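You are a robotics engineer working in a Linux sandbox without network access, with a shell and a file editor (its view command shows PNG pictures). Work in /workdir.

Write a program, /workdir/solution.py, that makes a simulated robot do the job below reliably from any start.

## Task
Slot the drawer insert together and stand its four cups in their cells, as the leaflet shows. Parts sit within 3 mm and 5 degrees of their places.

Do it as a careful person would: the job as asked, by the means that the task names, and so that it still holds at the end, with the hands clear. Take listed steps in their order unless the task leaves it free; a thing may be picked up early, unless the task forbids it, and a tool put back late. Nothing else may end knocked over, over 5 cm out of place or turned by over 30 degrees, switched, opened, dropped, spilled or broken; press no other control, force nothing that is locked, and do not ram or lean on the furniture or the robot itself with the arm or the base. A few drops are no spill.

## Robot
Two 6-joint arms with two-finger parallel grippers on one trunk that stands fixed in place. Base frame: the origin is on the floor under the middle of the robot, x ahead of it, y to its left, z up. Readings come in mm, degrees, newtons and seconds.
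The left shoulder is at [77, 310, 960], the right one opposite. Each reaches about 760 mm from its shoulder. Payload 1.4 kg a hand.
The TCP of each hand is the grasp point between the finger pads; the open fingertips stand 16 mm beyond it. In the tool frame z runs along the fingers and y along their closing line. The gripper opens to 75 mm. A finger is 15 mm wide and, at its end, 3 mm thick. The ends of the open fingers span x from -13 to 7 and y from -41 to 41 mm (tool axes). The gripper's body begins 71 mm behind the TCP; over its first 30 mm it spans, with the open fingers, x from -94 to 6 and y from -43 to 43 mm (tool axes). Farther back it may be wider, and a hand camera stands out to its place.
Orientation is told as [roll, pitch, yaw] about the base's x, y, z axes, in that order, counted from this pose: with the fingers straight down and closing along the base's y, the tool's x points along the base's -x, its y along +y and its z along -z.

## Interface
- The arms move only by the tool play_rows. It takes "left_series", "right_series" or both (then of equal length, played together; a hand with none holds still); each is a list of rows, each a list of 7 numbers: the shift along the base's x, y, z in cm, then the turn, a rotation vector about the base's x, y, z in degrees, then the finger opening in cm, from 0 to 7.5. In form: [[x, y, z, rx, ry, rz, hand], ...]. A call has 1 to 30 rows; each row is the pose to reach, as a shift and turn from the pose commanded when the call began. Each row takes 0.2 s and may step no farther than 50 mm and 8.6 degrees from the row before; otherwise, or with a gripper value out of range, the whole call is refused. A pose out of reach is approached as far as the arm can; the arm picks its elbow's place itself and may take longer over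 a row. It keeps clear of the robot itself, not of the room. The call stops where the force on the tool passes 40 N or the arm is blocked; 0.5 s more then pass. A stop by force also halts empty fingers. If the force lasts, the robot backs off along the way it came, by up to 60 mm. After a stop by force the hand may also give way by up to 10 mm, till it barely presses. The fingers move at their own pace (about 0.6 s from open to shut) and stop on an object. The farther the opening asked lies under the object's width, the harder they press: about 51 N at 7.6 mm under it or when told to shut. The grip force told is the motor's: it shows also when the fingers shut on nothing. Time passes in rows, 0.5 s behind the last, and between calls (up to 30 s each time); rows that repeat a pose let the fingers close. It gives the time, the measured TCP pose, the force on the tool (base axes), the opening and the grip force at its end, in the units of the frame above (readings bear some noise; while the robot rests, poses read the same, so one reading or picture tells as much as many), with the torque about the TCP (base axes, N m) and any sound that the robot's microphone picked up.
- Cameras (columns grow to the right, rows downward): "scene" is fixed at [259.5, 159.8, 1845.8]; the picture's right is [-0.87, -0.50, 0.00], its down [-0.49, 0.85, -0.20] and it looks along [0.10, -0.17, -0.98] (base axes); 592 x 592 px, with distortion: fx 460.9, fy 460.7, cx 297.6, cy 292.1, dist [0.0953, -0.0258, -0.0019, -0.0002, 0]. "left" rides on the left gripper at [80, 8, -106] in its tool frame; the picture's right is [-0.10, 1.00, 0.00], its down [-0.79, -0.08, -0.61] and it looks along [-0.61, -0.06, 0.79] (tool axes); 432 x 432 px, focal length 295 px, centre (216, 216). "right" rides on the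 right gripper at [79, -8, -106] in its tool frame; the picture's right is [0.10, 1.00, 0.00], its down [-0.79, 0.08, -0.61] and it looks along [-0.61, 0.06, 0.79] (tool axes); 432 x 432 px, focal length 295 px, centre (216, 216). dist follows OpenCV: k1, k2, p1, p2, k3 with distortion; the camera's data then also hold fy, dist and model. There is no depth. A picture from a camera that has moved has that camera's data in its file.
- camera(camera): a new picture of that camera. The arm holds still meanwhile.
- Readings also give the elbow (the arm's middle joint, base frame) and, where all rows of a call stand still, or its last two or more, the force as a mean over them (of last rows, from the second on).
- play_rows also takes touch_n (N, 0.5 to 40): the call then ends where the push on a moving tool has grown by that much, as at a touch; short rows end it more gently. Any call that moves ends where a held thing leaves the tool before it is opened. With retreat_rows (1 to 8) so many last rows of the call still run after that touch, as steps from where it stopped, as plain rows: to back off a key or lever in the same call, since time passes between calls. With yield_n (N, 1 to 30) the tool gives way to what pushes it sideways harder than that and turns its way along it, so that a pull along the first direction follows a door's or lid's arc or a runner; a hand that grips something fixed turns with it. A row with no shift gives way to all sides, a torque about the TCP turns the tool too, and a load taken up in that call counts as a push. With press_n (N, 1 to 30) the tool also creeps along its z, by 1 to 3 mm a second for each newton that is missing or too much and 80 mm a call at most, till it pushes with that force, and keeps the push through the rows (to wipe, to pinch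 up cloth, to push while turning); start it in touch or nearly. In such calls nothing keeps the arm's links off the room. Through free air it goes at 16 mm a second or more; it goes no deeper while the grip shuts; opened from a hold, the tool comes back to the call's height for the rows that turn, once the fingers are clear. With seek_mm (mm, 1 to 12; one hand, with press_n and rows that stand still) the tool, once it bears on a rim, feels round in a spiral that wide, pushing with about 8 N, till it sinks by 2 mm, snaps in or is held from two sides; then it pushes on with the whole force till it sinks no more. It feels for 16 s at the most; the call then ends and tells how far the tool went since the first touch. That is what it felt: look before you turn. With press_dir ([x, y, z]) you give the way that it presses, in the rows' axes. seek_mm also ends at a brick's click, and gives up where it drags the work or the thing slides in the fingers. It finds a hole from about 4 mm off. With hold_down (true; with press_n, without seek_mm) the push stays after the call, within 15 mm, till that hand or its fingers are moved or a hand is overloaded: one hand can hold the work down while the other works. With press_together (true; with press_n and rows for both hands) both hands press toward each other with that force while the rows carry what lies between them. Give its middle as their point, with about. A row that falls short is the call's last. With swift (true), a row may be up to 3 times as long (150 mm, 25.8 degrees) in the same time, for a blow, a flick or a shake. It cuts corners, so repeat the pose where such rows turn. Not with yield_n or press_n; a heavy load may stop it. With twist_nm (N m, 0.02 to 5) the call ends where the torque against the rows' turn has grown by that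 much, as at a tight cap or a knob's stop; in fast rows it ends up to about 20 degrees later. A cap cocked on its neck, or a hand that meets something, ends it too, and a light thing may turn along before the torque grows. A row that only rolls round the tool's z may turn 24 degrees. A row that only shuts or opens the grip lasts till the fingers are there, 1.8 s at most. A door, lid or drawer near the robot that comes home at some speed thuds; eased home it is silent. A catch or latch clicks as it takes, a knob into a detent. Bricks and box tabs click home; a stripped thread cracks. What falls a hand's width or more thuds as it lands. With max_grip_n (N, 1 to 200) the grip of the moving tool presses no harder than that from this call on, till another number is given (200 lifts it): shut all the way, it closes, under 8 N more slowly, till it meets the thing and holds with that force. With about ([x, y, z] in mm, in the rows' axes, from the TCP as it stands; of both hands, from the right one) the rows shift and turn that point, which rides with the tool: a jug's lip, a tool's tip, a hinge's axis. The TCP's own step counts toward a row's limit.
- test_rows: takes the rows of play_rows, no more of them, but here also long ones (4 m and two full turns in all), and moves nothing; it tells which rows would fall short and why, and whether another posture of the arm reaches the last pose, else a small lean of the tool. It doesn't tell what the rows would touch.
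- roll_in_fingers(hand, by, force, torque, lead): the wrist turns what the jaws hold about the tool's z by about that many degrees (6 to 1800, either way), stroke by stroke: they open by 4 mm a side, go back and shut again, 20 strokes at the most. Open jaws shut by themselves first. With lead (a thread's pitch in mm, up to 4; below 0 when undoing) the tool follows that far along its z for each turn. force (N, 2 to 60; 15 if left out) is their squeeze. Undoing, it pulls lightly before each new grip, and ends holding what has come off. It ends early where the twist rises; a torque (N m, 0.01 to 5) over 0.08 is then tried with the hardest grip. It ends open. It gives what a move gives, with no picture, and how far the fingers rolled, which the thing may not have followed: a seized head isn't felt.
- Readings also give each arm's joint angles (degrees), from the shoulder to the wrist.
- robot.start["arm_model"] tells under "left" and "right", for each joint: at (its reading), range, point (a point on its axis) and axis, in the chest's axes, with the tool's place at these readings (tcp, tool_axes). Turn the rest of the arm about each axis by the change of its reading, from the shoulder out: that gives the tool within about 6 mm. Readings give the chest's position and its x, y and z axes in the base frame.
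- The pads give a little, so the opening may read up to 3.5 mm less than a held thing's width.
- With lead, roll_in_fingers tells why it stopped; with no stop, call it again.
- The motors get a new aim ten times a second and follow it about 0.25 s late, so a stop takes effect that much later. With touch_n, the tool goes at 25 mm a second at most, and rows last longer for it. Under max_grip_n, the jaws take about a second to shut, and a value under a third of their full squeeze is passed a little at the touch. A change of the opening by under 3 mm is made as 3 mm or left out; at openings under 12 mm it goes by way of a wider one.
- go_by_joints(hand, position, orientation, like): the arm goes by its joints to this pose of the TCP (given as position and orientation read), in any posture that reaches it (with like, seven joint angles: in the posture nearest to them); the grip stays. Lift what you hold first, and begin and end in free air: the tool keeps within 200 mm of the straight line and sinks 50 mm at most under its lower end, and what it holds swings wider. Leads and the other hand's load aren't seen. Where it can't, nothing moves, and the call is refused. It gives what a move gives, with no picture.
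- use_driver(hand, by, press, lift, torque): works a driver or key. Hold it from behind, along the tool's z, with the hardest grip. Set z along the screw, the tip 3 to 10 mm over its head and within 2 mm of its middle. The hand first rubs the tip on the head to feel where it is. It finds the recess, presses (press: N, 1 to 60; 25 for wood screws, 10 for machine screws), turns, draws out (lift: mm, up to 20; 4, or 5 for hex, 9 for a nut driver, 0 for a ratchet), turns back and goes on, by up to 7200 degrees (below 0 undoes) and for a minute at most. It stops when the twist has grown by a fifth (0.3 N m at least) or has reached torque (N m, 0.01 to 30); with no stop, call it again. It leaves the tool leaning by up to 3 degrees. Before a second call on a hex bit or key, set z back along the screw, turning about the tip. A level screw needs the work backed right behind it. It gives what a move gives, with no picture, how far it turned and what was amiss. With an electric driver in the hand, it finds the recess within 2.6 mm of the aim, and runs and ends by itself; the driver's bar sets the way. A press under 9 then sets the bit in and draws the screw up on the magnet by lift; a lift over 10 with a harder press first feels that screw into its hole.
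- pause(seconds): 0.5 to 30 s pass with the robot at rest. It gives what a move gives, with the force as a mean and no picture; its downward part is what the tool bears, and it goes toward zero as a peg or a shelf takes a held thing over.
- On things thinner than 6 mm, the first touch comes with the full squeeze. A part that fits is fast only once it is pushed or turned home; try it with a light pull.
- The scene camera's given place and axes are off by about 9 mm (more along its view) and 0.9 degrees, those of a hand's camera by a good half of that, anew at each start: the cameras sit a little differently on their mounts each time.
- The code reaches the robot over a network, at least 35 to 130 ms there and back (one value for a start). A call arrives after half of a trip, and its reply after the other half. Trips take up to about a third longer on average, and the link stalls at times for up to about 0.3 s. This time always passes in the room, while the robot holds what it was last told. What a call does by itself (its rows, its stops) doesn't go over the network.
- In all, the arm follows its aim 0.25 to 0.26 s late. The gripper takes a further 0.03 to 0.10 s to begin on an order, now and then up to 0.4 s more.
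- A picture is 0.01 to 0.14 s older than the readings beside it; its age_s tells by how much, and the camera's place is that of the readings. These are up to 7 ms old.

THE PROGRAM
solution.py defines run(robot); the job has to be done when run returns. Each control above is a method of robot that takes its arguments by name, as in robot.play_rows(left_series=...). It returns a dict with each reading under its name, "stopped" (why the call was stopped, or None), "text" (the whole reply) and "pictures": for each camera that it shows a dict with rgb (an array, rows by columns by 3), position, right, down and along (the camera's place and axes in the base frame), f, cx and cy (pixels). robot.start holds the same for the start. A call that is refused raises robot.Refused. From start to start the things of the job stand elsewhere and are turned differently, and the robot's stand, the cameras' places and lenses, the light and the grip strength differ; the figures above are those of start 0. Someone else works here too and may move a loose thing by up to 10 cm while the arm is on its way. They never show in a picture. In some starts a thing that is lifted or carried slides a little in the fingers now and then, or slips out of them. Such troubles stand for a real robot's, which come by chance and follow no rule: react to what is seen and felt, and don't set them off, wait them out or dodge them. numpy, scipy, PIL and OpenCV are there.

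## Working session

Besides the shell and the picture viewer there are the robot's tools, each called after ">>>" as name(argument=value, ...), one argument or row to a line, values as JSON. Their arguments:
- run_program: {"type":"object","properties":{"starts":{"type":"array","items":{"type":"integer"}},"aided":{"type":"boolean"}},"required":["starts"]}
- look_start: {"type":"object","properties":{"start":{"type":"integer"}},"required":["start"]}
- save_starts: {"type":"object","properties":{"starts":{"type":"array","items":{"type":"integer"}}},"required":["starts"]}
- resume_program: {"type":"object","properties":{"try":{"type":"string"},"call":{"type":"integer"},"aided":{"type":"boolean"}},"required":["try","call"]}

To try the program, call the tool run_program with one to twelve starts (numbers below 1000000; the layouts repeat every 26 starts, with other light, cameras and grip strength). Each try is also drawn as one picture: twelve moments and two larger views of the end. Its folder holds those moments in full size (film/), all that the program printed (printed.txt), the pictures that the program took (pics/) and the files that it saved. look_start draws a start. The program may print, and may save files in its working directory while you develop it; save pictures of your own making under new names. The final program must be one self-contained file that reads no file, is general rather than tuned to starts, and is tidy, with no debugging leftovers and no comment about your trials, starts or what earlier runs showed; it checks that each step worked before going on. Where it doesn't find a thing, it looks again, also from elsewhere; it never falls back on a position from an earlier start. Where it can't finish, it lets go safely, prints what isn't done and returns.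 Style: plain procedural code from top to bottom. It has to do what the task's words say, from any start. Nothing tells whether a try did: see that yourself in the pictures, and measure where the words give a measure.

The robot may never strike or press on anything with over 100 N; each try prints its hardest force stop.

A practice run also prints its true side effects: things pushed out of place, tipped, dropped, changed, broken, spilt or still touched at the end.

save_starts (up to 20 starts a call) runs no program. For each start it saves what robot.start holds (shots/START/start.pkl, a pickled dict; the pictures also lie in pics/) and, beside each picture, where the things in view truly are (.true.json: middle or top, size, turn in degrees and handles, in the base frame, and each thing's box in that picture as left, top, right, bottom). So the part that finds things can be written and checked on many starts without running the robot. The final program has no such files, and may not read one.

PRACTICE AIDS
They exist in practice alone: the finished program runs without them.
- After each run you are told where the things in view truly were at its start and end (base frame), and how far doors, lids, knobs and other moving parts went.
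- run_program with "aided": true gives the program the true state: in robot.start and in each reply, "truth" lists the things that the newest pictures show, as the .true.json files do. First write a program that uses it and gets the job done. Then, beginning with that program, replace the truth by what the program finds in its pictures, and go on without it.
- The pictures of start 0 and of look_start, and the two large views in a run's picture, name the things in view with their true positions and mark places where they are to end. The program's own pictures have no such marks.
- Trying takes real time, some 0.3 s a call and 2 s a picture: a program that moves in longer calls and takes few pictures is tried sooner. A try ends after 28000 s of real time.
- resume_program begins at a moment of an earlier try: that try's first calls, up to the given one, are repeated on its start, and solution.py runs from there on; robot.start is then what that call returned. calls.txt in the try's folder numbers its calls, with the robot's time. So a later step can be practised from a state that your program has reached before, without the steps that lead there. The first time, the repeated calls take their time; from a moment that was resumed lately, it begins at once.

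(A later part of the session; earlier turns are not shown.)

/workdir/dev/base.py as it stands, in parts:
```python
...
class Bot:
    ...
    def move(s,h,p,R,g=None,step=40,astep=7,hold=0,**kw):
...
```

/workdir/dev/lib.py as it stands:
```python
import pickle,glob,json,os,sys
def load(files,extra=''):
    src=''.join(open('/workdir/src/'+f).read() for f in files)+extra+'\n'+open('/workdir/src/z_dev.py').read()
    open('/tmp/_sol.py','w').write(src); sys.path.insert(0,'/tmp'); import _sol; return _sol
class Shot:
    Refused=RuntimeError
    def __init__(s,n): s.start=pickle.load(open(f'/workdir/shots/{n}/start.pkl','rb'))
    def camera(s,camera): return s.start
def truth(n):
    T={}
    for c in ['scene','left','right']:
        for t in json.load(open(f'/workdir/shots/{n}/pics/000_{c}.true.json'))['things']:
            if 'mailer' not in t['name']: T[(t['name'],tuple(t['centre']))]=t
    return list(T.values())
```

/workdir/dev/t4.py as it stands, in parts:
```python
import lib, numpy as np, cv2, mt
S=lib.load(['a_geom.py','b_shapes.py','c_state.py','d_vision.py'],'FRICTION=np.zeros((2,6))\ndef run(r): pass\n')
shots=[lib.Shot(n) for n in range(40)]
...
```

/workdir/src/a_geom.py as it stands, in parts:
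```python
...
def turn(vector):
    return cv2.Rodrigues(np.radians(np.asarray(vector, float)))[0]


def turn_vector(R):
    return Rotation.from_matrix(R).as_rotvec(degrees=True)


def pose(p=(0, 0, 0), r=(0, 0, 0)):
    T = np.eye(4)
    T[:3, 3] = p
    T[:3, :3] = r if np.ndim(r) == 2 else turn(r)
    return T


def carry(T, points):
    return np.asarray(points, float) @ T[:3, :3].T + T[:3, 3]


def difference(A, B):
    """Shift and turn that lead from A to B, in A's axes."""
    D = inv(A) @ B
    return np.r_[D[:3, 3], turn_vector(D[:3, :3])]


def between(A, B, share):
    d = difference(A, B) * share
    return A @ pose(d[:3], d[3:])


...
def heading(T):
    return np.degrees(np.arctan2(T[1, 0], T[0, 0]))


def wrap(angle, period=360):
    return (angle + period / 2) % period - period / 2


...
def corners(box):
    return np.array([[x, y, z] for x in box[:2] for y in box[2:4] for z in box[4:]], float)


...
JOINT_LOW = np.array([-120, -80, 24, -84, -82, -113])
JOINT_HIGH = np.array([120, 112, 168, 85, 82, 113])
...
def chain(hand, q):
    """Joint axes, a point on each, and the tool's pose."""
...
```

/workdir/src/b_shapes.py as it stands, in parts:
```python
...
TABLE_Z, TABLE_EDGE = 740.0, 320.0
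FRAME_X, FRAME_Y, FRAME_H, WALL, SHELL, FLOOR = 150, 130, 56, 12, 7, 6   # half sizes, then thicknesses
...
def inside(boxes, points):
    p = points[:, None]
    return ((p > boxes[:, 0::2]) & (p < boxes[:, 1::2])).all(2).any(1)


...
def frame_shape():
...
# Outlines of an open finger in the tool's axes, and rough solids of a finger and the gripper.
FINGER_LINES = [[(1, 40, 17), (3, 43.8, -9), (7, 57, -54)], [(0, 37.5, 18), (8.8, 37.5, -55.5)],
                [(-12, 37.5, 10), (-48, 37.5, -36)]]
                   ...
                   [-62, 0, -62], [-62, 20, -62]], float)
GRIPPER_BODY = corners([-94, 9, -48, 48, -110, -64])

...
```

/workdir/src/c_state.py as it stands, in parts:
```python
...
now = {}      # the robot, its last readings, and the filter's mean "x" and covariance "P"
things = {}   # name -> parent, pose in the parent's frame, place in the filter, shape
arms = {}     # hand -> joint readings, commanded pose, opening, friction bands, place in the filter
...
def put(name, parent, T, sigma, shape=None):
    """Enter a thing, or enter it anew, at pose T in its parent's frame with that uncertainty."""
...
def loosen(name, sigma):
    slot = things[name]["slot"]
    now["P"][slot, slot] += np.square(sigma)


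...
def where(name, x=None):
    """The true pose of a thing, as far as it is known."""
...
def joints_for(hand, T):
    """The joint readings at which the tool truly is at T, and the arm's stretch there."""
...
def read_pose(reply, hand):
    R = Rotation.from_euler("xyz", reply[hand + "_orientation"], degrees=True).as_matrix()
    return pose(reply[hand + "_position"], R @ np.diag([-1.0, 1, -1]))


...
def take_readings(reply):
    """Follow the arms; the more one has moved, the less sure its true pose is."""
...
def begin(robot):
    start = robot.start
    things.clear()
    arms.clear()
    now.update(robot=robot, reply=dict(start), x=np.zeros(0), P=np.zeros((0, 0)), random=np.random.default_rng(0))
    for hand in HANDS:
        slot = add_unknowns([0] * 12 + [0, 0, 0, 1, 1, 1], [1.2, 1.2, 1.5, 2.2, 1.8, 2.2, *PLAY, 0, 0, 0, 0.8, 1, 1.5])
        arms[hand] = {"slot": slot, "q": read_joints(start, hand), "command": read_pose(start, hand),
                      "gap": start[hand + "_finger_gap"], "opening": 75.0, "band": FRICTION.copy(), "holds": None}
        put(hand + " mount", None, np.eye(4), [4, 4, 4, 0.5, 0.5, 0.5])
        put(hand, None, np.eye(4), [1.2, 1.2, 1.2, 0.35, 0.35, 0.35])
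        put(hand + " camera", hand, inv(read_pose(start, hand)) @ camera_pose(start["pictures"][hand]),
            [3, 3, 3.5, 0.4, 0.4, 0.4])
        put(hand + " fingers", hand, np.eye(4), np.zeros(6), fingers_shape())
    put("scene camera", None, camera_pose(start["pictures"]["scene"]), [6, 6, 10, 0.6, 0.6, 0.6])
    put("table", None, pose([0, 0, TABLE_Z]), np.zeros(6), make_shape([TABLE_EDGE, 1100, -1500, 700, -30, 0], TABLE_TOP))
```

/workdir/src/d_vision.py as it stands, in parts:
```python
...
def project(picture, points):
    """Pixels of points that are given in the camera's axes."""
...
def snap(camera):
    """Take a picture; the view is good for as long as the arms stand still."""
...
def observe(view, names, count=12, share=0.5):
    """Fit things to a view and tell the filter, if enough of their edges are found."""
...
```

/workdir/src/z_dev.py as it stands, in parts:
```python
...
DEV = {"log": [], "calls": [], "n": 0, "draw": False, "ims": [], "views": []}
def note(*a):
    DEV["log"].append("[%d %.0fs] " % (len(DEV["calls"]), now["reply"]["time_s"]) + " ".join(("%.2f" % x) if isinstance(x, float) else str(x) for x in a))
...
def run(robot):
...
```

View /workdir/pics/m.png

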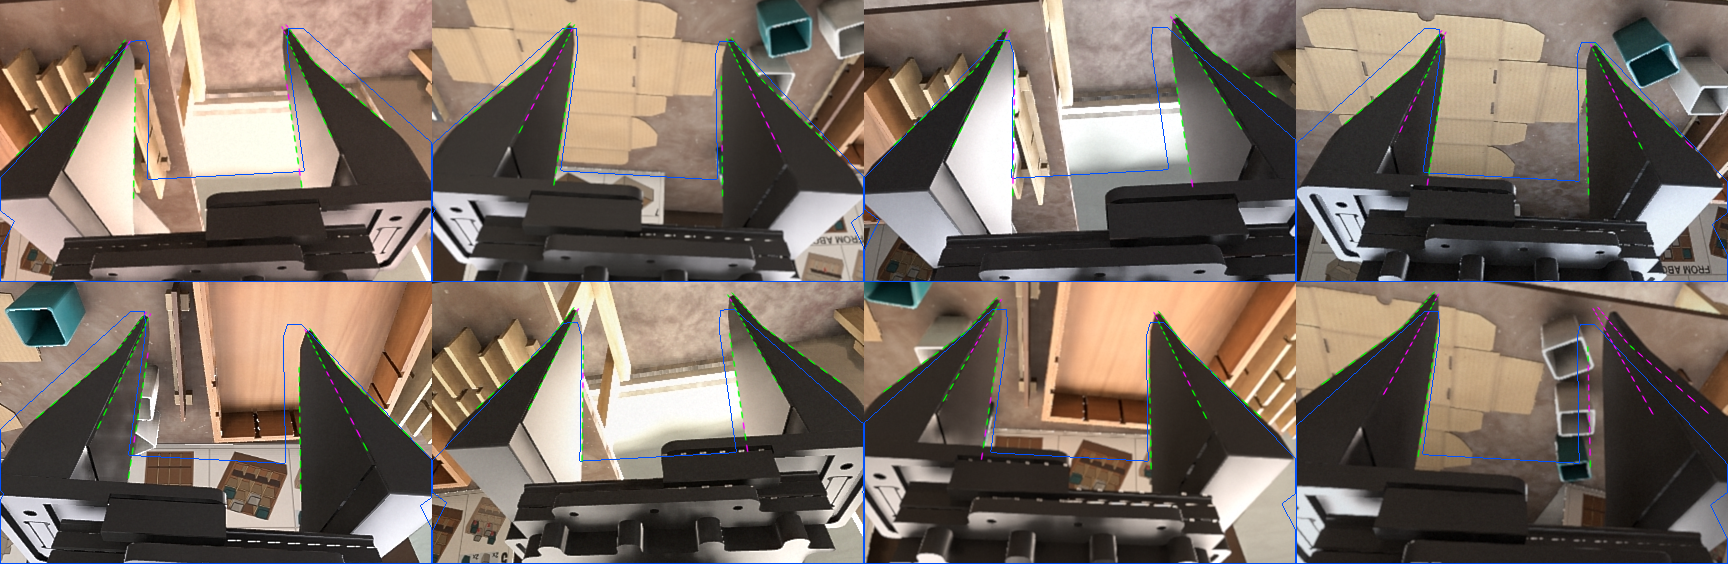

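```bash
cd /workdir/src; python3 - <<'E'
import re
s=open('b_shapes.py').read()
a=s.index('FINGER_LINES ='); b=s.index('GRIPPER_BODY =')
s=s[:a]+'''FINGER_LINES = [[(6.3, 39.1, 17.3), (9.7, 42.6, -17.4), (13.4, 53.9, -54.3)], [(4.7, 37.5, 18.6), (12, 37.5, -55.2)],
                [(-11.4, 37.5, 9.6), (-44, 37.5, -38.9)]]
FINGER = np.array([[5, 0, 17], [6, 2, 17], [-7, 0, 17], [-7, 2, 17], [13.5, 16.5, -55], [13, 0, -64], [14, 19, -66],
                   [-60, 0, -62], [-60, 19, -62]], float)
'''+s[b:]
s=s.replace('corners([-94, 9, -48, 48, -110, -64])','corners([-94, 10, -48, 48, -110, -66])')
open('b_shapes.py','w').write(s)
s=open('c_state.py').read()
s=s.replace('[3, 3, 3.5, 0.4, 0.4, 0.4]','[3.5, 3.5, 7, 0.45, 0.5, 0.45]').replace('[6, 6, 10, 0.6, 0.6, 0.6]','[6, 6, 13, 0.7, 0.7, 0.7]')
open('c_state.py','w').write(s)
E
cat > e_motion.py <<'E'
# ---------------------------------------------------------------- moving

# How far each joint's command has to lead before the joint follows, going up and going down.
FRICTION = np.array([[0.37, 1.3, 0.8, 0.75, 0.7, 0.75], [0.37, 1.65, 1.0, 0.75, 0.7, 0.7]])


def lead(hand, direction):
    up, down = arms[hand]["band"]
    return np.where(direction > 0, up, np.where(direction < 0, -down, (up - down) / 2))


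def play(commands, **options):
    """Play lists of commanded poses, one list a hand. False if the robot stopped short."""
    length = max(len(poses) for poses in commands.values())
    tracks = {hand: [arms[hand]["command"]] for hand in commands}
    for k in range(length):
        steps = {hand: (tracks[hand][-1], poses[min(k, len(poses) - 1)]) for hand, poses in commands.items()}
        n = int(max(max(norm(difference(*s)[:3]) / 48, norm(difference(*s)[3:]) / 8.3) for s in steps.values())) + 1
        for hand, (a, b) in steps.items():
            tracks[hand] += [between(a, b, (i + 1) / n) for i in range(n)]
    for first in range(1, len(next(iter(tracks.values()))), 30):
        series = {}
        for hand, track in tracks.items():
            origin = arms[hand]["command"]
            series[hand + "_series"] = [[*map(float, (T[:3, 3] - origin[:3, 3]) / 10),
                                         *map(float, turn_vector(T[:3, :3] @ origin[:3, :3].T)),
                                         float(arms[hand]["opening"]) / 10] for T in track[first:first + 30]]
            arms[hand]["command"] = track[first:first + 30][-1]
        reply = now["robot"].play_rows(**series, **options)
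        take_readings(reply)
        if reply["stopped"]:
            note("STOPPED", reply["stopped"])  #DEV
            for hand in tracks:
                arms[hand]["command"] = read_pose(reply, hand)
            return False
    return True


def follow(paths, free=True):
    """Move along lists of joint angles, leading each joint by its friction, and come to rest.

    In free air, what is left over at the end corrects the friction for the next move.
    """
    commands, ends = {}, {}
    for hand, path in paths.items():
        path = np.vstack([arms[hand]["q"], path])
        ahead = np.minimum(np.arange(1, len(path)) + 1, len(path) - 1)
        pace = (path[ahead] - path[np.maximum(np.minimum(ahead - 2, len(path) - 4), 0)])
        direction = np.sign(pace) * (np.abs(pace) > 0.01) * (np.ptp(path, axis=0) > 0.03)
        aims = [q + lead(hand, d) for q, d in zip(path[1:], direction)]
        ends[hand] = (path[0], aims[-1], direction[-1])
        commands[hand] = [chain(hand, q)[2] for q in aims + [aims[-1]] * 2 + [path[-1] + lead(hand, np.zeros(6))]]
    done = play(commands)
    for hand, (before, aim, direction) in ends.items():
        for j in np.flatnonzero(direction) if done and free else ():
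            band, way = arms[hand]["band"], int(direction[j] < 0)
            lag = direction[j] * (aim[j] - arms[hand]["q"][j])
            share = 0.5 if abs(arms[hand]["q"][j] - before[j]) > 3 else 1
            band[way, j] = np.clip(band[way, j] + share * (lag - band[way, j]), 0.3 * FRICTION[way, j], 2 * FRICTION[way, j] + 0.3)
    return done


def eased(n):
    return (1 - np.cos(np.pi * np.arange(1, n + 1) / n)) / 2


def swing(goals):
    """Go through free air by the joints; goals maps each hand to its tool's true pose."""
    ends = {hand: joints_for(hand, T)[0] for hand, T in goals.items()}
    n = int(max(max(norm(difference(where(hand), T)[:3]) / 28, np.abs(ends[hand] - arms[hand]["q"]).max() / 5)
                for hand, T in goals.items())) + 3
    return follow({hand: arms[hand]["q"] + np.outer(eased(n), q - arms[hand]["q"]) for hand, q in ends.items()})


def slide(hand, *goals, pace=10, free=True):
    """Move the tool on straight lines through true poses, by about pace mm a row."""
    path, start = [], where(hand)
    for goal in goals:
        d = difference(start, goal)
        n = int((norm(d[:3]) + 3 * norm(d[3:])) / pace) + 1
        path += [joints_for(hand, between(start, goal, share))[0] for share in eased(n)]
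        start = goal
    return follow({hand: np.clip(path, JOINT_LOW - [0, 0, 4, 2, 2, 3], JOINT_HIGH + 2)}, free)


def settle(hand, goal, within=0.5, tries=4):
    """Close the last millimetres to a true pose."""
    for _ in range(tries):
        d = difference(where(hand), goal)
        if norm(d[:3]) < within and norm(d[3:]) < 0.5 * within:
            break
        slide(hand, goal, pace=6)


def set_opening(hand, opening, force=None):
    arms[hand]["opening"] = opening
    options = {} if force is None else {"max_grip_n": force}
    play({hand: [arms[hand]["command"]] * 6}, **options)


E
cat > f_find.py <<'E'
# ---------------------------------------------------------------- finding the parts

RACK = {"long 1": -68, "short 1": -34, "long 2": 0, "short 2": 34, "long 3": 68}   # places across the rack
CELL = 2.0   # mm to a pixel of a plan view


def plan_view(view, z, region):
    """The picture laid onto the level plane z, as logarithms: rows run along x, columns along y."""
    x, y = np.meshgrid(np.arange(region[0], region[1], CELL), np.arange(region[2], region[3], CELL), indexing="ij")
    points = carry(inv(where(view["camera"])), np.stack([x, y, np.full_like(x, z)], -1))
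    pixels = project(view["picture"], points).astype(np.float32)
    hidden = cv2.remap(view["mask"].astype(np.uint8), pixels, None, cv2.INTER_NEAREST, borderValue=1) > 0
    tones = np.log(cv2.remap(view["rgb"], pixels, None, cv2.INTER_LINEAR) + 15)
    hidden |= points[..., 2] < 20
    tones[hidden] = np.median(tones[~hidden], 0) if (~hidden).any() else 0
    return tones


def stencil(patches, yaw, radius):
    """A filter that sums the means over some groups of rectangles, each with its weight."""
    grid = np.arange(-radius, radius + 0.01, CELL / 2)
    points = np.stack(np.meshgrid(grid, grid, [0.0], indexing="ij"), -1).reshape(-1, 3) @ turn([0, 0, yaw])
    total, taken = np.zeros(len(points)), np.zeros(len(points), bool)
    for weight, rectangles in patches:
        part = inside(np.array([[*r, -1, 1] for r in rectangles], float), points) & ~taken
        total += weight * part / part.sum()
        taken |= part
    return 4 * cv2.blur(total.reshape(len(grid), -1), (2, 2))[::2, ::2]


def scan(view, z, region, channel, patches, yaws, number=1, apart=40):
    """The best places for a pattern on the level plane z, each as score, x, y and yaw."""
    radius = int(max(np.hypot(max(map(abs, r[:2])), max(map(abs, r[2:]))) for _, group in patches for r in group) / CELL + 1) * CELL
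    wider = np.add(region, [-radius, radius, -radius, radius])
    plan = (plan_view(view, z, wider) @ channel).astype(np.float32)
    scores = np.array([cv2.matchTemplate(plan, stencil(patches, yaw, radius).astype(np.float32), cv2.TM_CCORR) for yaw in yaws])
    best, found = scores.max(0), []
    for _ in range(number):
        i, j = np.unravel_index(best.argmax(), best.shape)
        found.append((best[i, j], region[0] + CELL * i, region[2] + CELL * j, yaws[scores[:, i, j].argmax()]))
        cv2.circle(best, (int(j), int(i)), int(apart / CELL), -9, -1)
    return found


def square(x, y):
    return [(-x, x, -y, y)]


def set_on_table(name, x, y, yaw, shape, spread=4):
    put(name, None, pose([x, y, TABLE_Z], [0, 0, yaw]), [spread, spread, 0.1, 0.03, 0.03, spread / 2], shape)
    things[name]["lost"] = False


def spot_frame(view):
    patches = [(1, square(FRAME_X, FRAME_Y)), (-1, square(FRAME_X + 16, FRAME_Y + 16))]
    _, x, y, yaw = scan(view, TABLE_Z + FRAME_H, (360, 680, -280, 280), [1.0, -0.6, -0.2], patches, np.arange(-24, 25, 3))[0]
    set_on_table("frame", x, y, yaw, frame_shape(), 6)
    release_from_view("frame")
    return observe(view, ["frame"], 50)


def release_from_view(name):
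    """A thing that was just spotted in a picture is no surer than that camera's own pose."""
    loosen(name, [14, 14, 0, 0, 0, 1])


E
cd /workdir/dev; cat > t5.py <<'E'
import lib, numpy as np, cv2, mt,time
S=lib.load(['a_geom.py','b_shapes.py','c_state.py','d_vision.py','e_motion.py','f_find.py'],'def run(r): pass\n')
np.set_printoptions(precision=2,suppress=True,linewidth=200)
for n in range(40):
    r=lib.Shot(n); S.begin(r); T=lib.truth(n); t=time.time()
    for h in S.HANDS: S.observe(S.snap(h),[h+' fingers'],30,.55)
    v=S.snap('scene'); ok=S.spot_frame(v); F=S.where('frame'); tr=[t for t in T if 'frame' in t['name']][0]
    s=f"{n} {[l[-32:-8] for l in S.DEV['log'][-3:] if 'BAD' in l or 'frame' in l]} {F[:2,3]-tr['centre'][:2]} {S.wrap(S.heading(F)-tr['yaw']-90,180):.1f}"
    half={'long':142,'shor':122}
    P=[(1,[(-half[k[:4]],half[k[:4]],y-3,y+3) for k,y in S.RACK.items()]),(-1,S.square(150,85))]
    sc,x,y,yaw=S.scan(v,790,(420,640,F[1,3]+190,F[1,3]+380),[.3,.7,0],P,np.arange(-10,11,2))[0]
    ry=np.mean([t['centre'][1] for t in T if 'divider' in t['name']]); s+=f' rack {sc:.2f} {x-525:.0f} {y-ry:.0f} {yaw}'
    for col,ch,P in(('white',[-.5,0,1.2],[(-.4,S.square(21,21)),(1,S.square(27,27)),(-.6,S.square(34,34))]),('teal',[-1,.6,.4],[(1,S.square(26,26)),(-1,S.square(40,40))])):
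        C=np.array([t['centre'][:2] for t in T if col in t['name']])
        s+=' '+col+' '+' '.join(f"{sc:.2f}/{np.linalg.norm(C-[x,y],axis=1).min():.0f}" for sc,x,y,yaw in S.scan(v,806,(330,850,F[1,3]-480,F[1,3]-160),ch,P,np.arange(0,90,10),3))
    print(s)
E
python3 t5.py
```

```text
0 ["me'] OK n 164 share 0.86"] [14.8 -7.4] 0.2 rack 0.73 15 -8 0 white 0.46/16 0.35/69 0.34/15 teal 0.53/14 0.52/15 0.30/27
1 ["me'] OK n 169 share 0.88"] [-5.03  0.2 ] 0.7 rack 0.66 -7 0 0 white 0.39/112 0.36/6 0.36/6 teal 0.61/8 0.59/10 0.13/50
2 ["me'] OK n 144 share 0.91"] [ -0.38 -13.9 ] -0.1 rack 0.66 -1 -16 0 white 0.48/15 0.47/165 0.44/99 teal 0.56/14 0.52/13 0.17/40
3 ["me'] OK n 141 share 0.86"] [ 4.76 13.12] 0.3 rack 0.66 3 13 0 white 0.58/103 0.51/179 0.50/15 teal 0.57/13 0.53/13 0.16/43
4 ["me'] OK n 164 share 0.89"] [-5.43 11.55] 1.0 rack 0.34 67 12 0 white 0.53/231 0.53/11 0.52/174 teal 0.56/13 0.50/15 0.14/180
5 ["me'] OK n 185 share 0.90"] [ 1.93 -4.57] -0.0 rack 0.67 1 -5 0 white 0.45/8 0.43/86 0.32/6 teal 0.53/8 0.21/46 0.10/159
6 ["me'] OK n 137 share 0.91"] [-7.61 -0.75] 0.9 rack 0.68 -11 -2 0 white 0.36/3 0.33/103 0.32/8 teal 0.54/11 0.53/9 0.13/52
7 ["me'] OK n 177 share 0.87"] [-2.74  2.1 ] 0.6 rack 0.73 -5 1 0 white 0.41/5 0.41/5 0.34/156 teal 0.56/8 0.52/9 0.20/48
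8 ["me'] OK n 174 share 0.86"] [ 7.13 -3.17] -0.7 rack 0.81 7 -4 0 white 0.40/6 0.40/124 0.37/183 teal 0.51/5 0.46/8 0.45/36
9 ["me'] OK n 160 share 0.87"] [14.16 -9.55] 0.1 rack 0.66 11 -11 0 white 0.51/86 0.44/17 0.43/17 teal 0.66/15 0.61/14 0.12/109
10 ["me'] OK n 164 share 0.88"] [-12.94  -7.64] -0.4 rack 0.76 -13 -8 0 white 0.57/16 0.55/17 0.49/86 teal 0.36/20 0.31/19 0.27/57
11 ["me'] OK n 161 share 0.83"] [ 9.38 11.52] 0.3 rack 0.73 5 11 0 white 0.40/15 0.35/18 0.32/95 teal 0.55/17 0.54/17 0.17/50
12 ["me'] OK n 135 share 0.90"] [-22.15  -4.77] -0.8 rack 0.69 -19 -5 0 white 0.49/27 0.48/32 0.42/132 teal 0.53/29 0.45/30 0.23/61
13 ["me'] OK n 186 share 0.90"] [-8.61  8.74] 0.3 rack 0.56 -7 9 0 white 0.40/114 0.39/13 0.39/13 teal 0.64/14 0.43/15 0.40/56
14 ["me'] OK n 178 share 0.89"] [ -1.81 -18.83] -0.7 rack 0.87 -1 -20 0 white 0.57/23 0.52/158 0.49/18 teal 0.43/22 0.34/21 0.18/44
15 ["me'] OK n 175 share 0.86"] [10.81  6.43] 0.5 rack 0.69 5 5 0 white 0.39/16 0.38/17 0.36/122 teal 0.56/16 0.54/17 0.34/44
16 ["me'] OK n 141 share 0.94"] [12.28 -3.18] -0.1 rack 0.78 13 -4 0 white 0.49/9 0.48/11 0.48/82 teal 0.49/6 0.48/8 0.20/39
17 ["me'] OK n 172 share 0.88"] [4.28 7.33] 1.0 rack 0.78 1 6 0 white 0.44/12 0.34/86 0.32/105 teal 0.60/9 0.56/11 0.28/47
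18 ["me'] OK n 113 share 0.83"] [19.55 -6.04] -0.1 rack 0.17 23 -5 0 white 0.32/17 0.31/17 0.24/195 teal 0.48/57 0.48/16 0.43/17
19 ["me'] OK n 161 share 0.92"] [ 2.31 -5.3 ] -0.4 rack 0.78 1 -6 0 white 0.50/81 0.46/4 0.45/177 teal 0.48/5 0.44/8 0.13/43
20 ["me'] OK n 162 share 0.89"] [ 7.88 -5.91] -0.1 rack 0.61 7 -7 0 white 0.41/288 0.40/188 0.40/10 teal 0.64/3 0.58/4 0.11/204
21 ["me'] OK n 182 share 0.88"] [ 5.15 14.53] 0.2 rack 0.74 3 14 0 white 0.57/17 0.50/143 0.46/16 teal 0.50/16 0.49/17 0.36/54
22 ["me'] OK n 137 share 0.82"] [-1.66 21.61] 0.1 rack 0.61 -3 22 0 white 0.52/21 0.50/96 0.44/22 teal 0.56/23 0.50/20 0.15/53
23 ["me'] OK n 139 share 0.93"] [21.28  5.79] -0.8 rack 0.75 21 6 0 white 0.43/86 0.43/191 0.40/19 teal 0.54/19 0.50/20 0.12/374
24 ["me'] OK n 174 share 0.89"] [ 0.7  -1.14] -0.4 rack 0.59 1 -2 0 white 0.44/3 0.40/105 0.40/3 teal 0.53/6 0.52/7 0.15/46
25 ["me'] OK n 164 share 0.83"] [-1.77 -2.25] -0.1 rack 0.72 -3 -2 0 white 0.52/3 0.50/4 0.46/107 teal 0.61/5 0.49/5 0.18/44
26 ["me'] OK n 164 share 0.93"] [ -0.75 -11.3 ] -0.6 rack 0.75 3 -12 0 white 0.56/11 0.54/91 0.46/12 teal 0.51/10 0.39/18 0.24/42
27 ["me'] OK n 182 share 0.88"] [3.22 4.36] 0.7 rack 0.74 1 4 0 white 0.43/103 0.43/7 0.42/6 teal 0.57/8 0.56/8 0.20/46
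28 ["me'] OK n 182 share 0.88"] [-0.03 -4.88] -0.2 rack 0.73 -1 -5 0 white 0.43/3 0.36/5 0.28/86 teal 0.42/3 0.30/58 0.27/54
29 ["me'] BAD n 24 share 0.24"] [-23. -85.] 27.0 rack 0.12 -23 17 0 white 0.16/71 0.13/329 0.12/376 teal 0.50/40 0.14/27 0.09/307
30 ["me'] OK n 173 share 0.90"] [ 4.78 -2.52] 0.6 rack 0.61 3 -3 0 white 0.46/4 0.44/4 0.38/242 teal 0.54/2 0.53/3 0.18/38
31 ["me'] OK n 177 share 0.89"] [-0.18  1.73] 0.6 rack 0.88 -3 2 0 white 0.50/122 0.49/5 0.48/3 teal 0.46/7 0.37/5 0.26/45
32 ["me'] OK n 162 share 0.88"] [ 2.17 -0.19] 0.3 rack 0.24 23 -33 0 white 0.31/4 0.29/2 0.23/112 teal 0.58/1 0.53/2 0.42/53
33 ["me'] OK n 181 share 0.87"] [-10.02  -9.33] 0.1 rack 0.65 -9 -10 0 white 0.32/16 0.31/14 0.25/163 teal 0.69/15 0.61/18 0.45/46
34 ["me'] OK n 125 share 0.84"] [4.81 2.1 ] -0.4 rack 0.77 3 1 0 white 0.50/7 0.49/124 0.48/184 teal 0.49/6 0.45/6 0.31/39
35 ["me'] OK n 173 share 0.89"] [0.18 5.55] -0.1 rack 0.59 1 7 0 white 0.32/104 0.29/10 0.29/123 teal 0.58/8 0.54/6 0.38/69
36 ["me'] OK n 168 share 0.89"] [-2.34 18.88] -0.1 rack 0.64 -5 19 0 white 0.37/19 0.35/19 0.30/116 teal 0.56/23 0.56/21 0.27/50
37 ["me'] OK n 141 share 0.78"] [-6.85 -2.57] -0.1 rack 0.40 73 -4 0 white 0.31/6 0.29/8 0.19/102 teal 0.59/9 0.56/10 0.43/63
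38 ["me'] BAD n 33 share 0.17"] [ -8. -83.] 27.0 rack 0.51 -5 -17 -2 white 0.33/19 0.31/118 0.20/19 teal 0.54/16 0.27/33 0.11/92
39 ["me'] OK n 169 share 0.90"] [  4.97 -12.73] -0.4 rack 0.76 7 -13 0 white 0.46/14 0.38/113 0.19/10 teal 0.52/12 0.14/31 0.12/206
```

```bash
cd /workdir; ls; ls src dev runs; wc -l src/*; cat src/a_geom.py src/b_shapes.py
```

```text
dev
mont.py
pics
runs
shots
solution.py
src
start0
summ.py
dev:
V26.pkl
base.py
e1.py
e2.py
kin.py
lib.py
mt.py
t1.py
t2.py
t3.py
t4.py
t5.py
v1.py
vis0.py

runs:
002_start1
004_start0
005_start26

src:
a_geom.py
b_shapes.py
c_state.py
d_vision.py
e_motion.py
f_find.py
z_dev.py
  129 src/a_geom.py
  108 src/b_shapes.py
  151 src/c_state.py
  247 src/d_vision.py
  100 src/e_motion.py
   66 src/f_find.py
   36 src/z_dev.py
  837 total
"""Slot the drawer insert together and stand its four cups in their cells.

One Kalman filter holds the true poses of both arms, the cameras and all parts. It is fed by
fitting the parts' edges to the pictures. While one hand works, the other one watches.
Lengths are in mm, angles in degrees, poses are 4 x 4 matrices in the base frame.
"""
import cv2
import numpy as np
from numpy.linalg import inv, norm
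from scipy.ndimage import maximum_filter1d
from scipy.spatial.transform import Rotation

HANDS = ("left", "right")
SIDE = {"left": 1, "right": -1}
OTHER = {"left": "right", "right": "left"}


class GiveUp(Exception):
    """A step cannot be finished."""


# ---------------------------------------------------------------- geometry

def turn(vector):
    return cv2.Rodrigues(np.radians(np.asarray(vector, float)))[0]


def turn_vector(R):
    return Rotation.from_matrix(R).as_rotvec(degrees=True)


def pose(p=(0, 0, 0), r=(0, 0, 0)):
    T = np.eye(4)
    T[:3, 3] = p
    T[:3, :3] = r if np.ndim(r) == 2 else turn(r)
    return T


def carry(T, points):
    return np.asarray(points, float) @ T[:3, :3].T + T[:3, 3]


def difference(A, B):
    """Shift and turn that lead from A to B, in A's axes."""
    D = inv(A) @ B
    return np.r_[D[:3, 3], turn_vector(D[:3, :3])]


def between(A, B, share):
    d = difference(A, B) * share
    return A @ pose(d[:3], d[3:])


def raised(T, height):
    return pose([0, 0, height]) @ T


def heading(T):
    return np.degrees(np.arctan2(T[1, 0], T[0, 0]))


def wrap(angle, period=360):
    return (angle + period / 2) % period - period / 2


def tool_pose(p, yaw, lean):
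    """Fingers down, leaning forward by lean, with forward turned by yaw from the base's x."""
    return pose(p, turn([0, 0, yaw]) @ turn([0, 180 - lean, 0]))


def corners(box):
    return np.array([[x, y, z] for x in box[:2] for y in box[2:4] for z in box[4:]], float)


# ---------------------------------------------------------------- arm kinematics

AXES = np.array([[0, 0, 1], [0, 1, 0], [0, 1, 0], [0, 1, 0], [-1, 0, 0], [0, 0, 1]], float)
LINKS = np.array([[20, 0, 0], [0, 0, 264], [-60, 0, 245], [0, 0, 74], [0, 0, 0], [44, 0, 166.3]])
UPPER_ARM, FOREARM, ELBOW_ZERO = 264.0, 252.24, 13.76
JOINT_LOW = np.array([-120, -80, 24, -84, -82, -113])
JOINT_HIGH = np.array([120, 112, 168, 85, 82, 113])


def shoulder_axis(hand):
    return np.array([60.0, 300 * SIDE[hand], 960])


def chain(hand, q):
    """Joint axes, a point on each, and the tool's pose."""
    R, p, axes, points = np.eye(3), shoulder_axis(hand), [], []
    for axis, link, angle in zip(AXES, LINKS, q):
        axes.append(R @ axis)
        points.append(p)
        R = R @ turn(axis * angle)
        p = p + R @ link
    return np.array(axes), np.array(points), pose(p, R)


def solve_joints(hand, T):
    """Joint angles for a tool pose, and the distance from the shoulder to the wrist."""
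    x, z = T[:3, 0], T[:3, 2]
    wrist = carry(T, -LINKS[5]) - shoulder_axis(hand)
    swing = np.arctan2(wrist[1], wrist[0])
    out = np.array([np.cos(swing), np.sin(swing), 0])
    across = np.array([-out[1], out[0], 0])
    link = np.array([z @ out, z[2]])
    link /= norm(link)
    end = np.array([norm(wrist[:2]) - LINKS[0, 0], wrist[2]]) - LINKS[3, 2] * link
    bend = np.arccos(np.clip((end @ end - UPPER_ARM ** 2 - FOREARM ** 2) / (2 * UPPER_ARM * FOREARM), -1, 1))
    lift = np.arctan2(*end) - np.arctan2(FOREARM * np.sin(bend), UPPER_ARM + FOREARM * np.cos(bend))
    hinge = np.cross(across, z)
    q = np.degrees([swing, lift, bend, np.arctan2(*link) % (2 * np.pi) - lift - bend,
                    np.arcsin(z @ across), np.arctan2(np.cross(hinge, x) @ z, hinge @ x)])
    return q + [0, 0, ELBOW_ZERO, -ELBOW_ZERO, 0, 0], norm(end)


def point_jacobian(hand, q, point=(0, 0, 0)):
    """Shift of a point on the tool, and the tool's turn, for one degree of each joint."""
    axes, points, T = chain(hand, q)
    return np.vstack([np.radians(np.cross(axes, carry(T, point) - points)).T, axes.T])


def wrist_load(hand, q):
    """Torque of the hand's weight about each joint (N m), for the three wrist joints only."""
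    axes, points, T = chain(hand, q)
    torque = (np.cross(carry(T, [-35, 0, -100]) - points, [0, 0, -0.009]) * axes).sum(1)
    return torque * [0, 0, 0, 1, 1, 1]


# ---------------------------------------------------------------- shapes

TABLE_Z, TABLE_EDGE = 740.0, 320.0
FRAME_X, FRAME_Y, FRAME_H, WALL, SHELL, FLOOR = 150, 130, 56, 12, 7, 6   # half sizes, then thicknesses
LONG_GROOVES, SHORT_GROOVES, BAR_X = (-60.5, 0, 60.5), (78, 15), -69.5
CUP, CUP_H, CUP_WALL, CUP_ROUND = 26, 66, 3, 6
BIRCH, CHERRY, WALNUT, TABLE_TOP = (240, 205, 145), (225, 145, 95), (120, 85, 65), (125, 98, 84)
CUP_COLOURS = {"white": (235, 230, 222), "teal": (50, 135, 135)}


def inside(boxes, points):
    p = points[:, None]
    return ((p > boxes[:, 0::2]) & (p < boxes[:, 1::2])).all(2).any(1)


def cut_up(a, b, step):
    """Middles and half spans of the pieces of a straight edge."""
    a, b = np.asarray(a, float), np.asarray(b, float)
    n = max(1, round(norm(b - a) / step))
    return [(a + (b - a) * (k + 0.5) / n, (b - a) * 0.4 / n) for k in range(n)]


def box_edges(boxes, step):
    """Pieces of all true edges of a union of boxes."""
    pieces = []
    for axis in range(3):
        order = [axis, (axis + 1) % 3, (axis + 2) % 3]
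        back = np.argsort(order)
        cuts = np.unique(boxes[:, 2 * axis:2 * axis + 2])
        middles = (cuts[1:] + cuts[:-1]) / 2
        for u, v in sorted({(b[2 * order[1] + i], b[2 * order[2] + j]) for b in boxes for i in (0, 1) for j in (0, 1)}):
            filled = np.array([inside(boxes, np.c_[middles, middles * 0 + u + du, middles * 0 + v + dv][:, back])
                               for du in (-0.05, 0.05) for dv in (-0.05, 0.05)]).T
            ends = [0, *(np.flatnonzero((filled[1:] != filled[:-1]).any(1)) + 1), len(middles)]
            for i, j in zip(ends, ends[1:]):
                if filled[i].sum() % 2:
                    pieces += cut_up(np.array([cuts[i], u, v])[back], np.array([cuts[j], u, v])[back], step)
    return pieces


def make_shape(boxes, colour, pieces=(), dark=(), radii=None):
    """Boxes hide what lies behind them; pieces of edges are looked for; dark boxes lie in shade."""
    pieces = np.array(pieces, float).reshape(-1, 2, 3)
    return {"boxes": np.array(boxes, float).reshape(-1, 6), "colour": np.log(colour),
            "middles": pieces[:, 0], "spans": pieces[:, 1], "dark": np.array(dark, float).reshape(-1, 6),
            "radii": np.zeros(len(pieces)) if radii is None else np.array(radii, float)}


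def spaced(half, slots, width):
    """The stretches of -half .. half that the slots leave standing."""
    ends = [-half, *[s + k * width / 2 for s in sorted(slots) for k in (-1, 1)], half]
    return list(zip(ends[::2], ends[1::2]))


def frame_shape():
    boxes, dark = [[-FRAME_X, FRAME_X, -FRAME_Y, FRAME_Y, 0, FLOOR]], []
    for s in (1, -1):
        end, end_shell = (sorted([s * FRAME_X, s * (FRAME_X - t)]) for t in (WALL, SHELL))
        side, side_shell = (sorted([s * FRAME_Y, s * (FRAME_Y - t)]) for t in (WALL, SHELL))
        boxes += [[*end_shell, -FRAME_Y, FRAME_Y, 0, FRAME_H], [-FRAME_X, FRAME_X, *side_shell, 0, FRAME_H]]
        boxes += [[*end, *part, 0, FRAME_H] for part in spaced(FRAME_Y, LONG_GROOVES, 6.6)]
        boxes += [[*part, *side, 0, FRAME_H] for part in spaced(FRAME_X, SHORT_GROOVES, 6.6)]
        dark += [[end[0] + 0.1, end[1] - 0.1, y - 3.4, y + 3.4, 0, FRAME_H - 0.1] for y in LONG_GROOVES]
        dark += [[x - 3.4, x + 3.4, side[0] + 0.1, side[1] - 0.1, 0, FRAME_H - 0.1] for x in SHORT_GROOVES]
    pieces = [(p, d) for p, d in box_edges(np.array(boxes, float), 14) if p[2] > 1 and norm(d) > 3.2]
    return make_shape(boxes, CHERRY, pieces, dark)


def board_shape(half, height, colour, top_slots, top_depth, bottom_slots, bottom_depth):
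    """A slotted board along x, standing on z = 0."""
    boxes = [[-half, half, -3, 3, bottom_depth, height - top_depth]]
    boxes += [[*part, -3, 3, bottom_depth, height] for part in spaced(half, top_slots, 7)]
    boxes += [[*part, -3, 3, 0, height - top_depth] for part in spaced(half, bottom_slots, 7)]
    shape = make_shape(boxes, colour, box_edges(np.array(boxes, float), 11))
    return {**shape, "half": half, "height": height, "slots": top_slots}


def cup_shape(colour):
    """A square cup with rounded corners; the upright edges carry the corners' radius."""
    a, b, c = CUP, CUP - CUP_WALL, CUP - CUP_ROUND
    boxes, pieces, radii = [[-b, b, -b, b, 0, CUP_WALL]], [], []
    for s in (1, -1):
        boxes += [[*sorted([s * a, s * b]), -b, b, 0, CUP_H], [-b, b, *sorted([s * a, s * b]), 0, CUP_H]]
    for k in range(4):
        R = turn([0, 0, 90 * k])
        for x, z in ((a, CUP_H), (b, CUP_H), (a, 0)):
            pieces += cut_up(R @ [x, -c, z], R @ [x, c, z], 8)
        radii += [0] * (len(pieces) - len(radii))
        pieces += cut_up(R @ [c, c, 4], R @ [c, c, CUP_H - 4], 10)
        radii += [CUP_ROUND] * (len(pieces) - len(radii))
    shape = make_shape(boxes, CUP_COLOURS[colour], pieces, [[-b - 0.1, b + 0.1, -b - 0.1, b + 0.1, 0, CUP_H - 0.1]], radii)
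    return {**shape, "height": CUP_H}


# Outlines of an open finger in the tool's axes, and rough solids of a finger and the gripper.
FINGER_LINES = [[(6.3, 39.1, 17.3), (9.7, 42.6, -17.4), (13.4, 53.9, -54.3)], [(4.7, 37.5, 18.6), (12, 37.5, -55.2)],
                [(-11.4, 37.5, 9.6), (-44, 37.5, -38.9)]]
FINGER = np.array([[5, 0, 17], [6, 2, 17], [-7, 0, 17], [-7, 2, 17], [13.5, 16.5, -55], [13, 0, -64], [14, 19, -66],
                   [-60, 0, -62], [-60, 19, -62]], float)
GRIPPER_BODY = corners([-94, 10, -48, 48, -110, -66])


def fingers_shape():
    pieces = [piece for line in FINGER_LINES for s in (1, -1) for a, b in zip(line, line[1:])
              for piece in cut_up(np.multiply(a, [1, s, 1]), np.multiply(b, [1, s, 1]), 5)]
    return make_shape([], (60, 60, 60), pieces)
```

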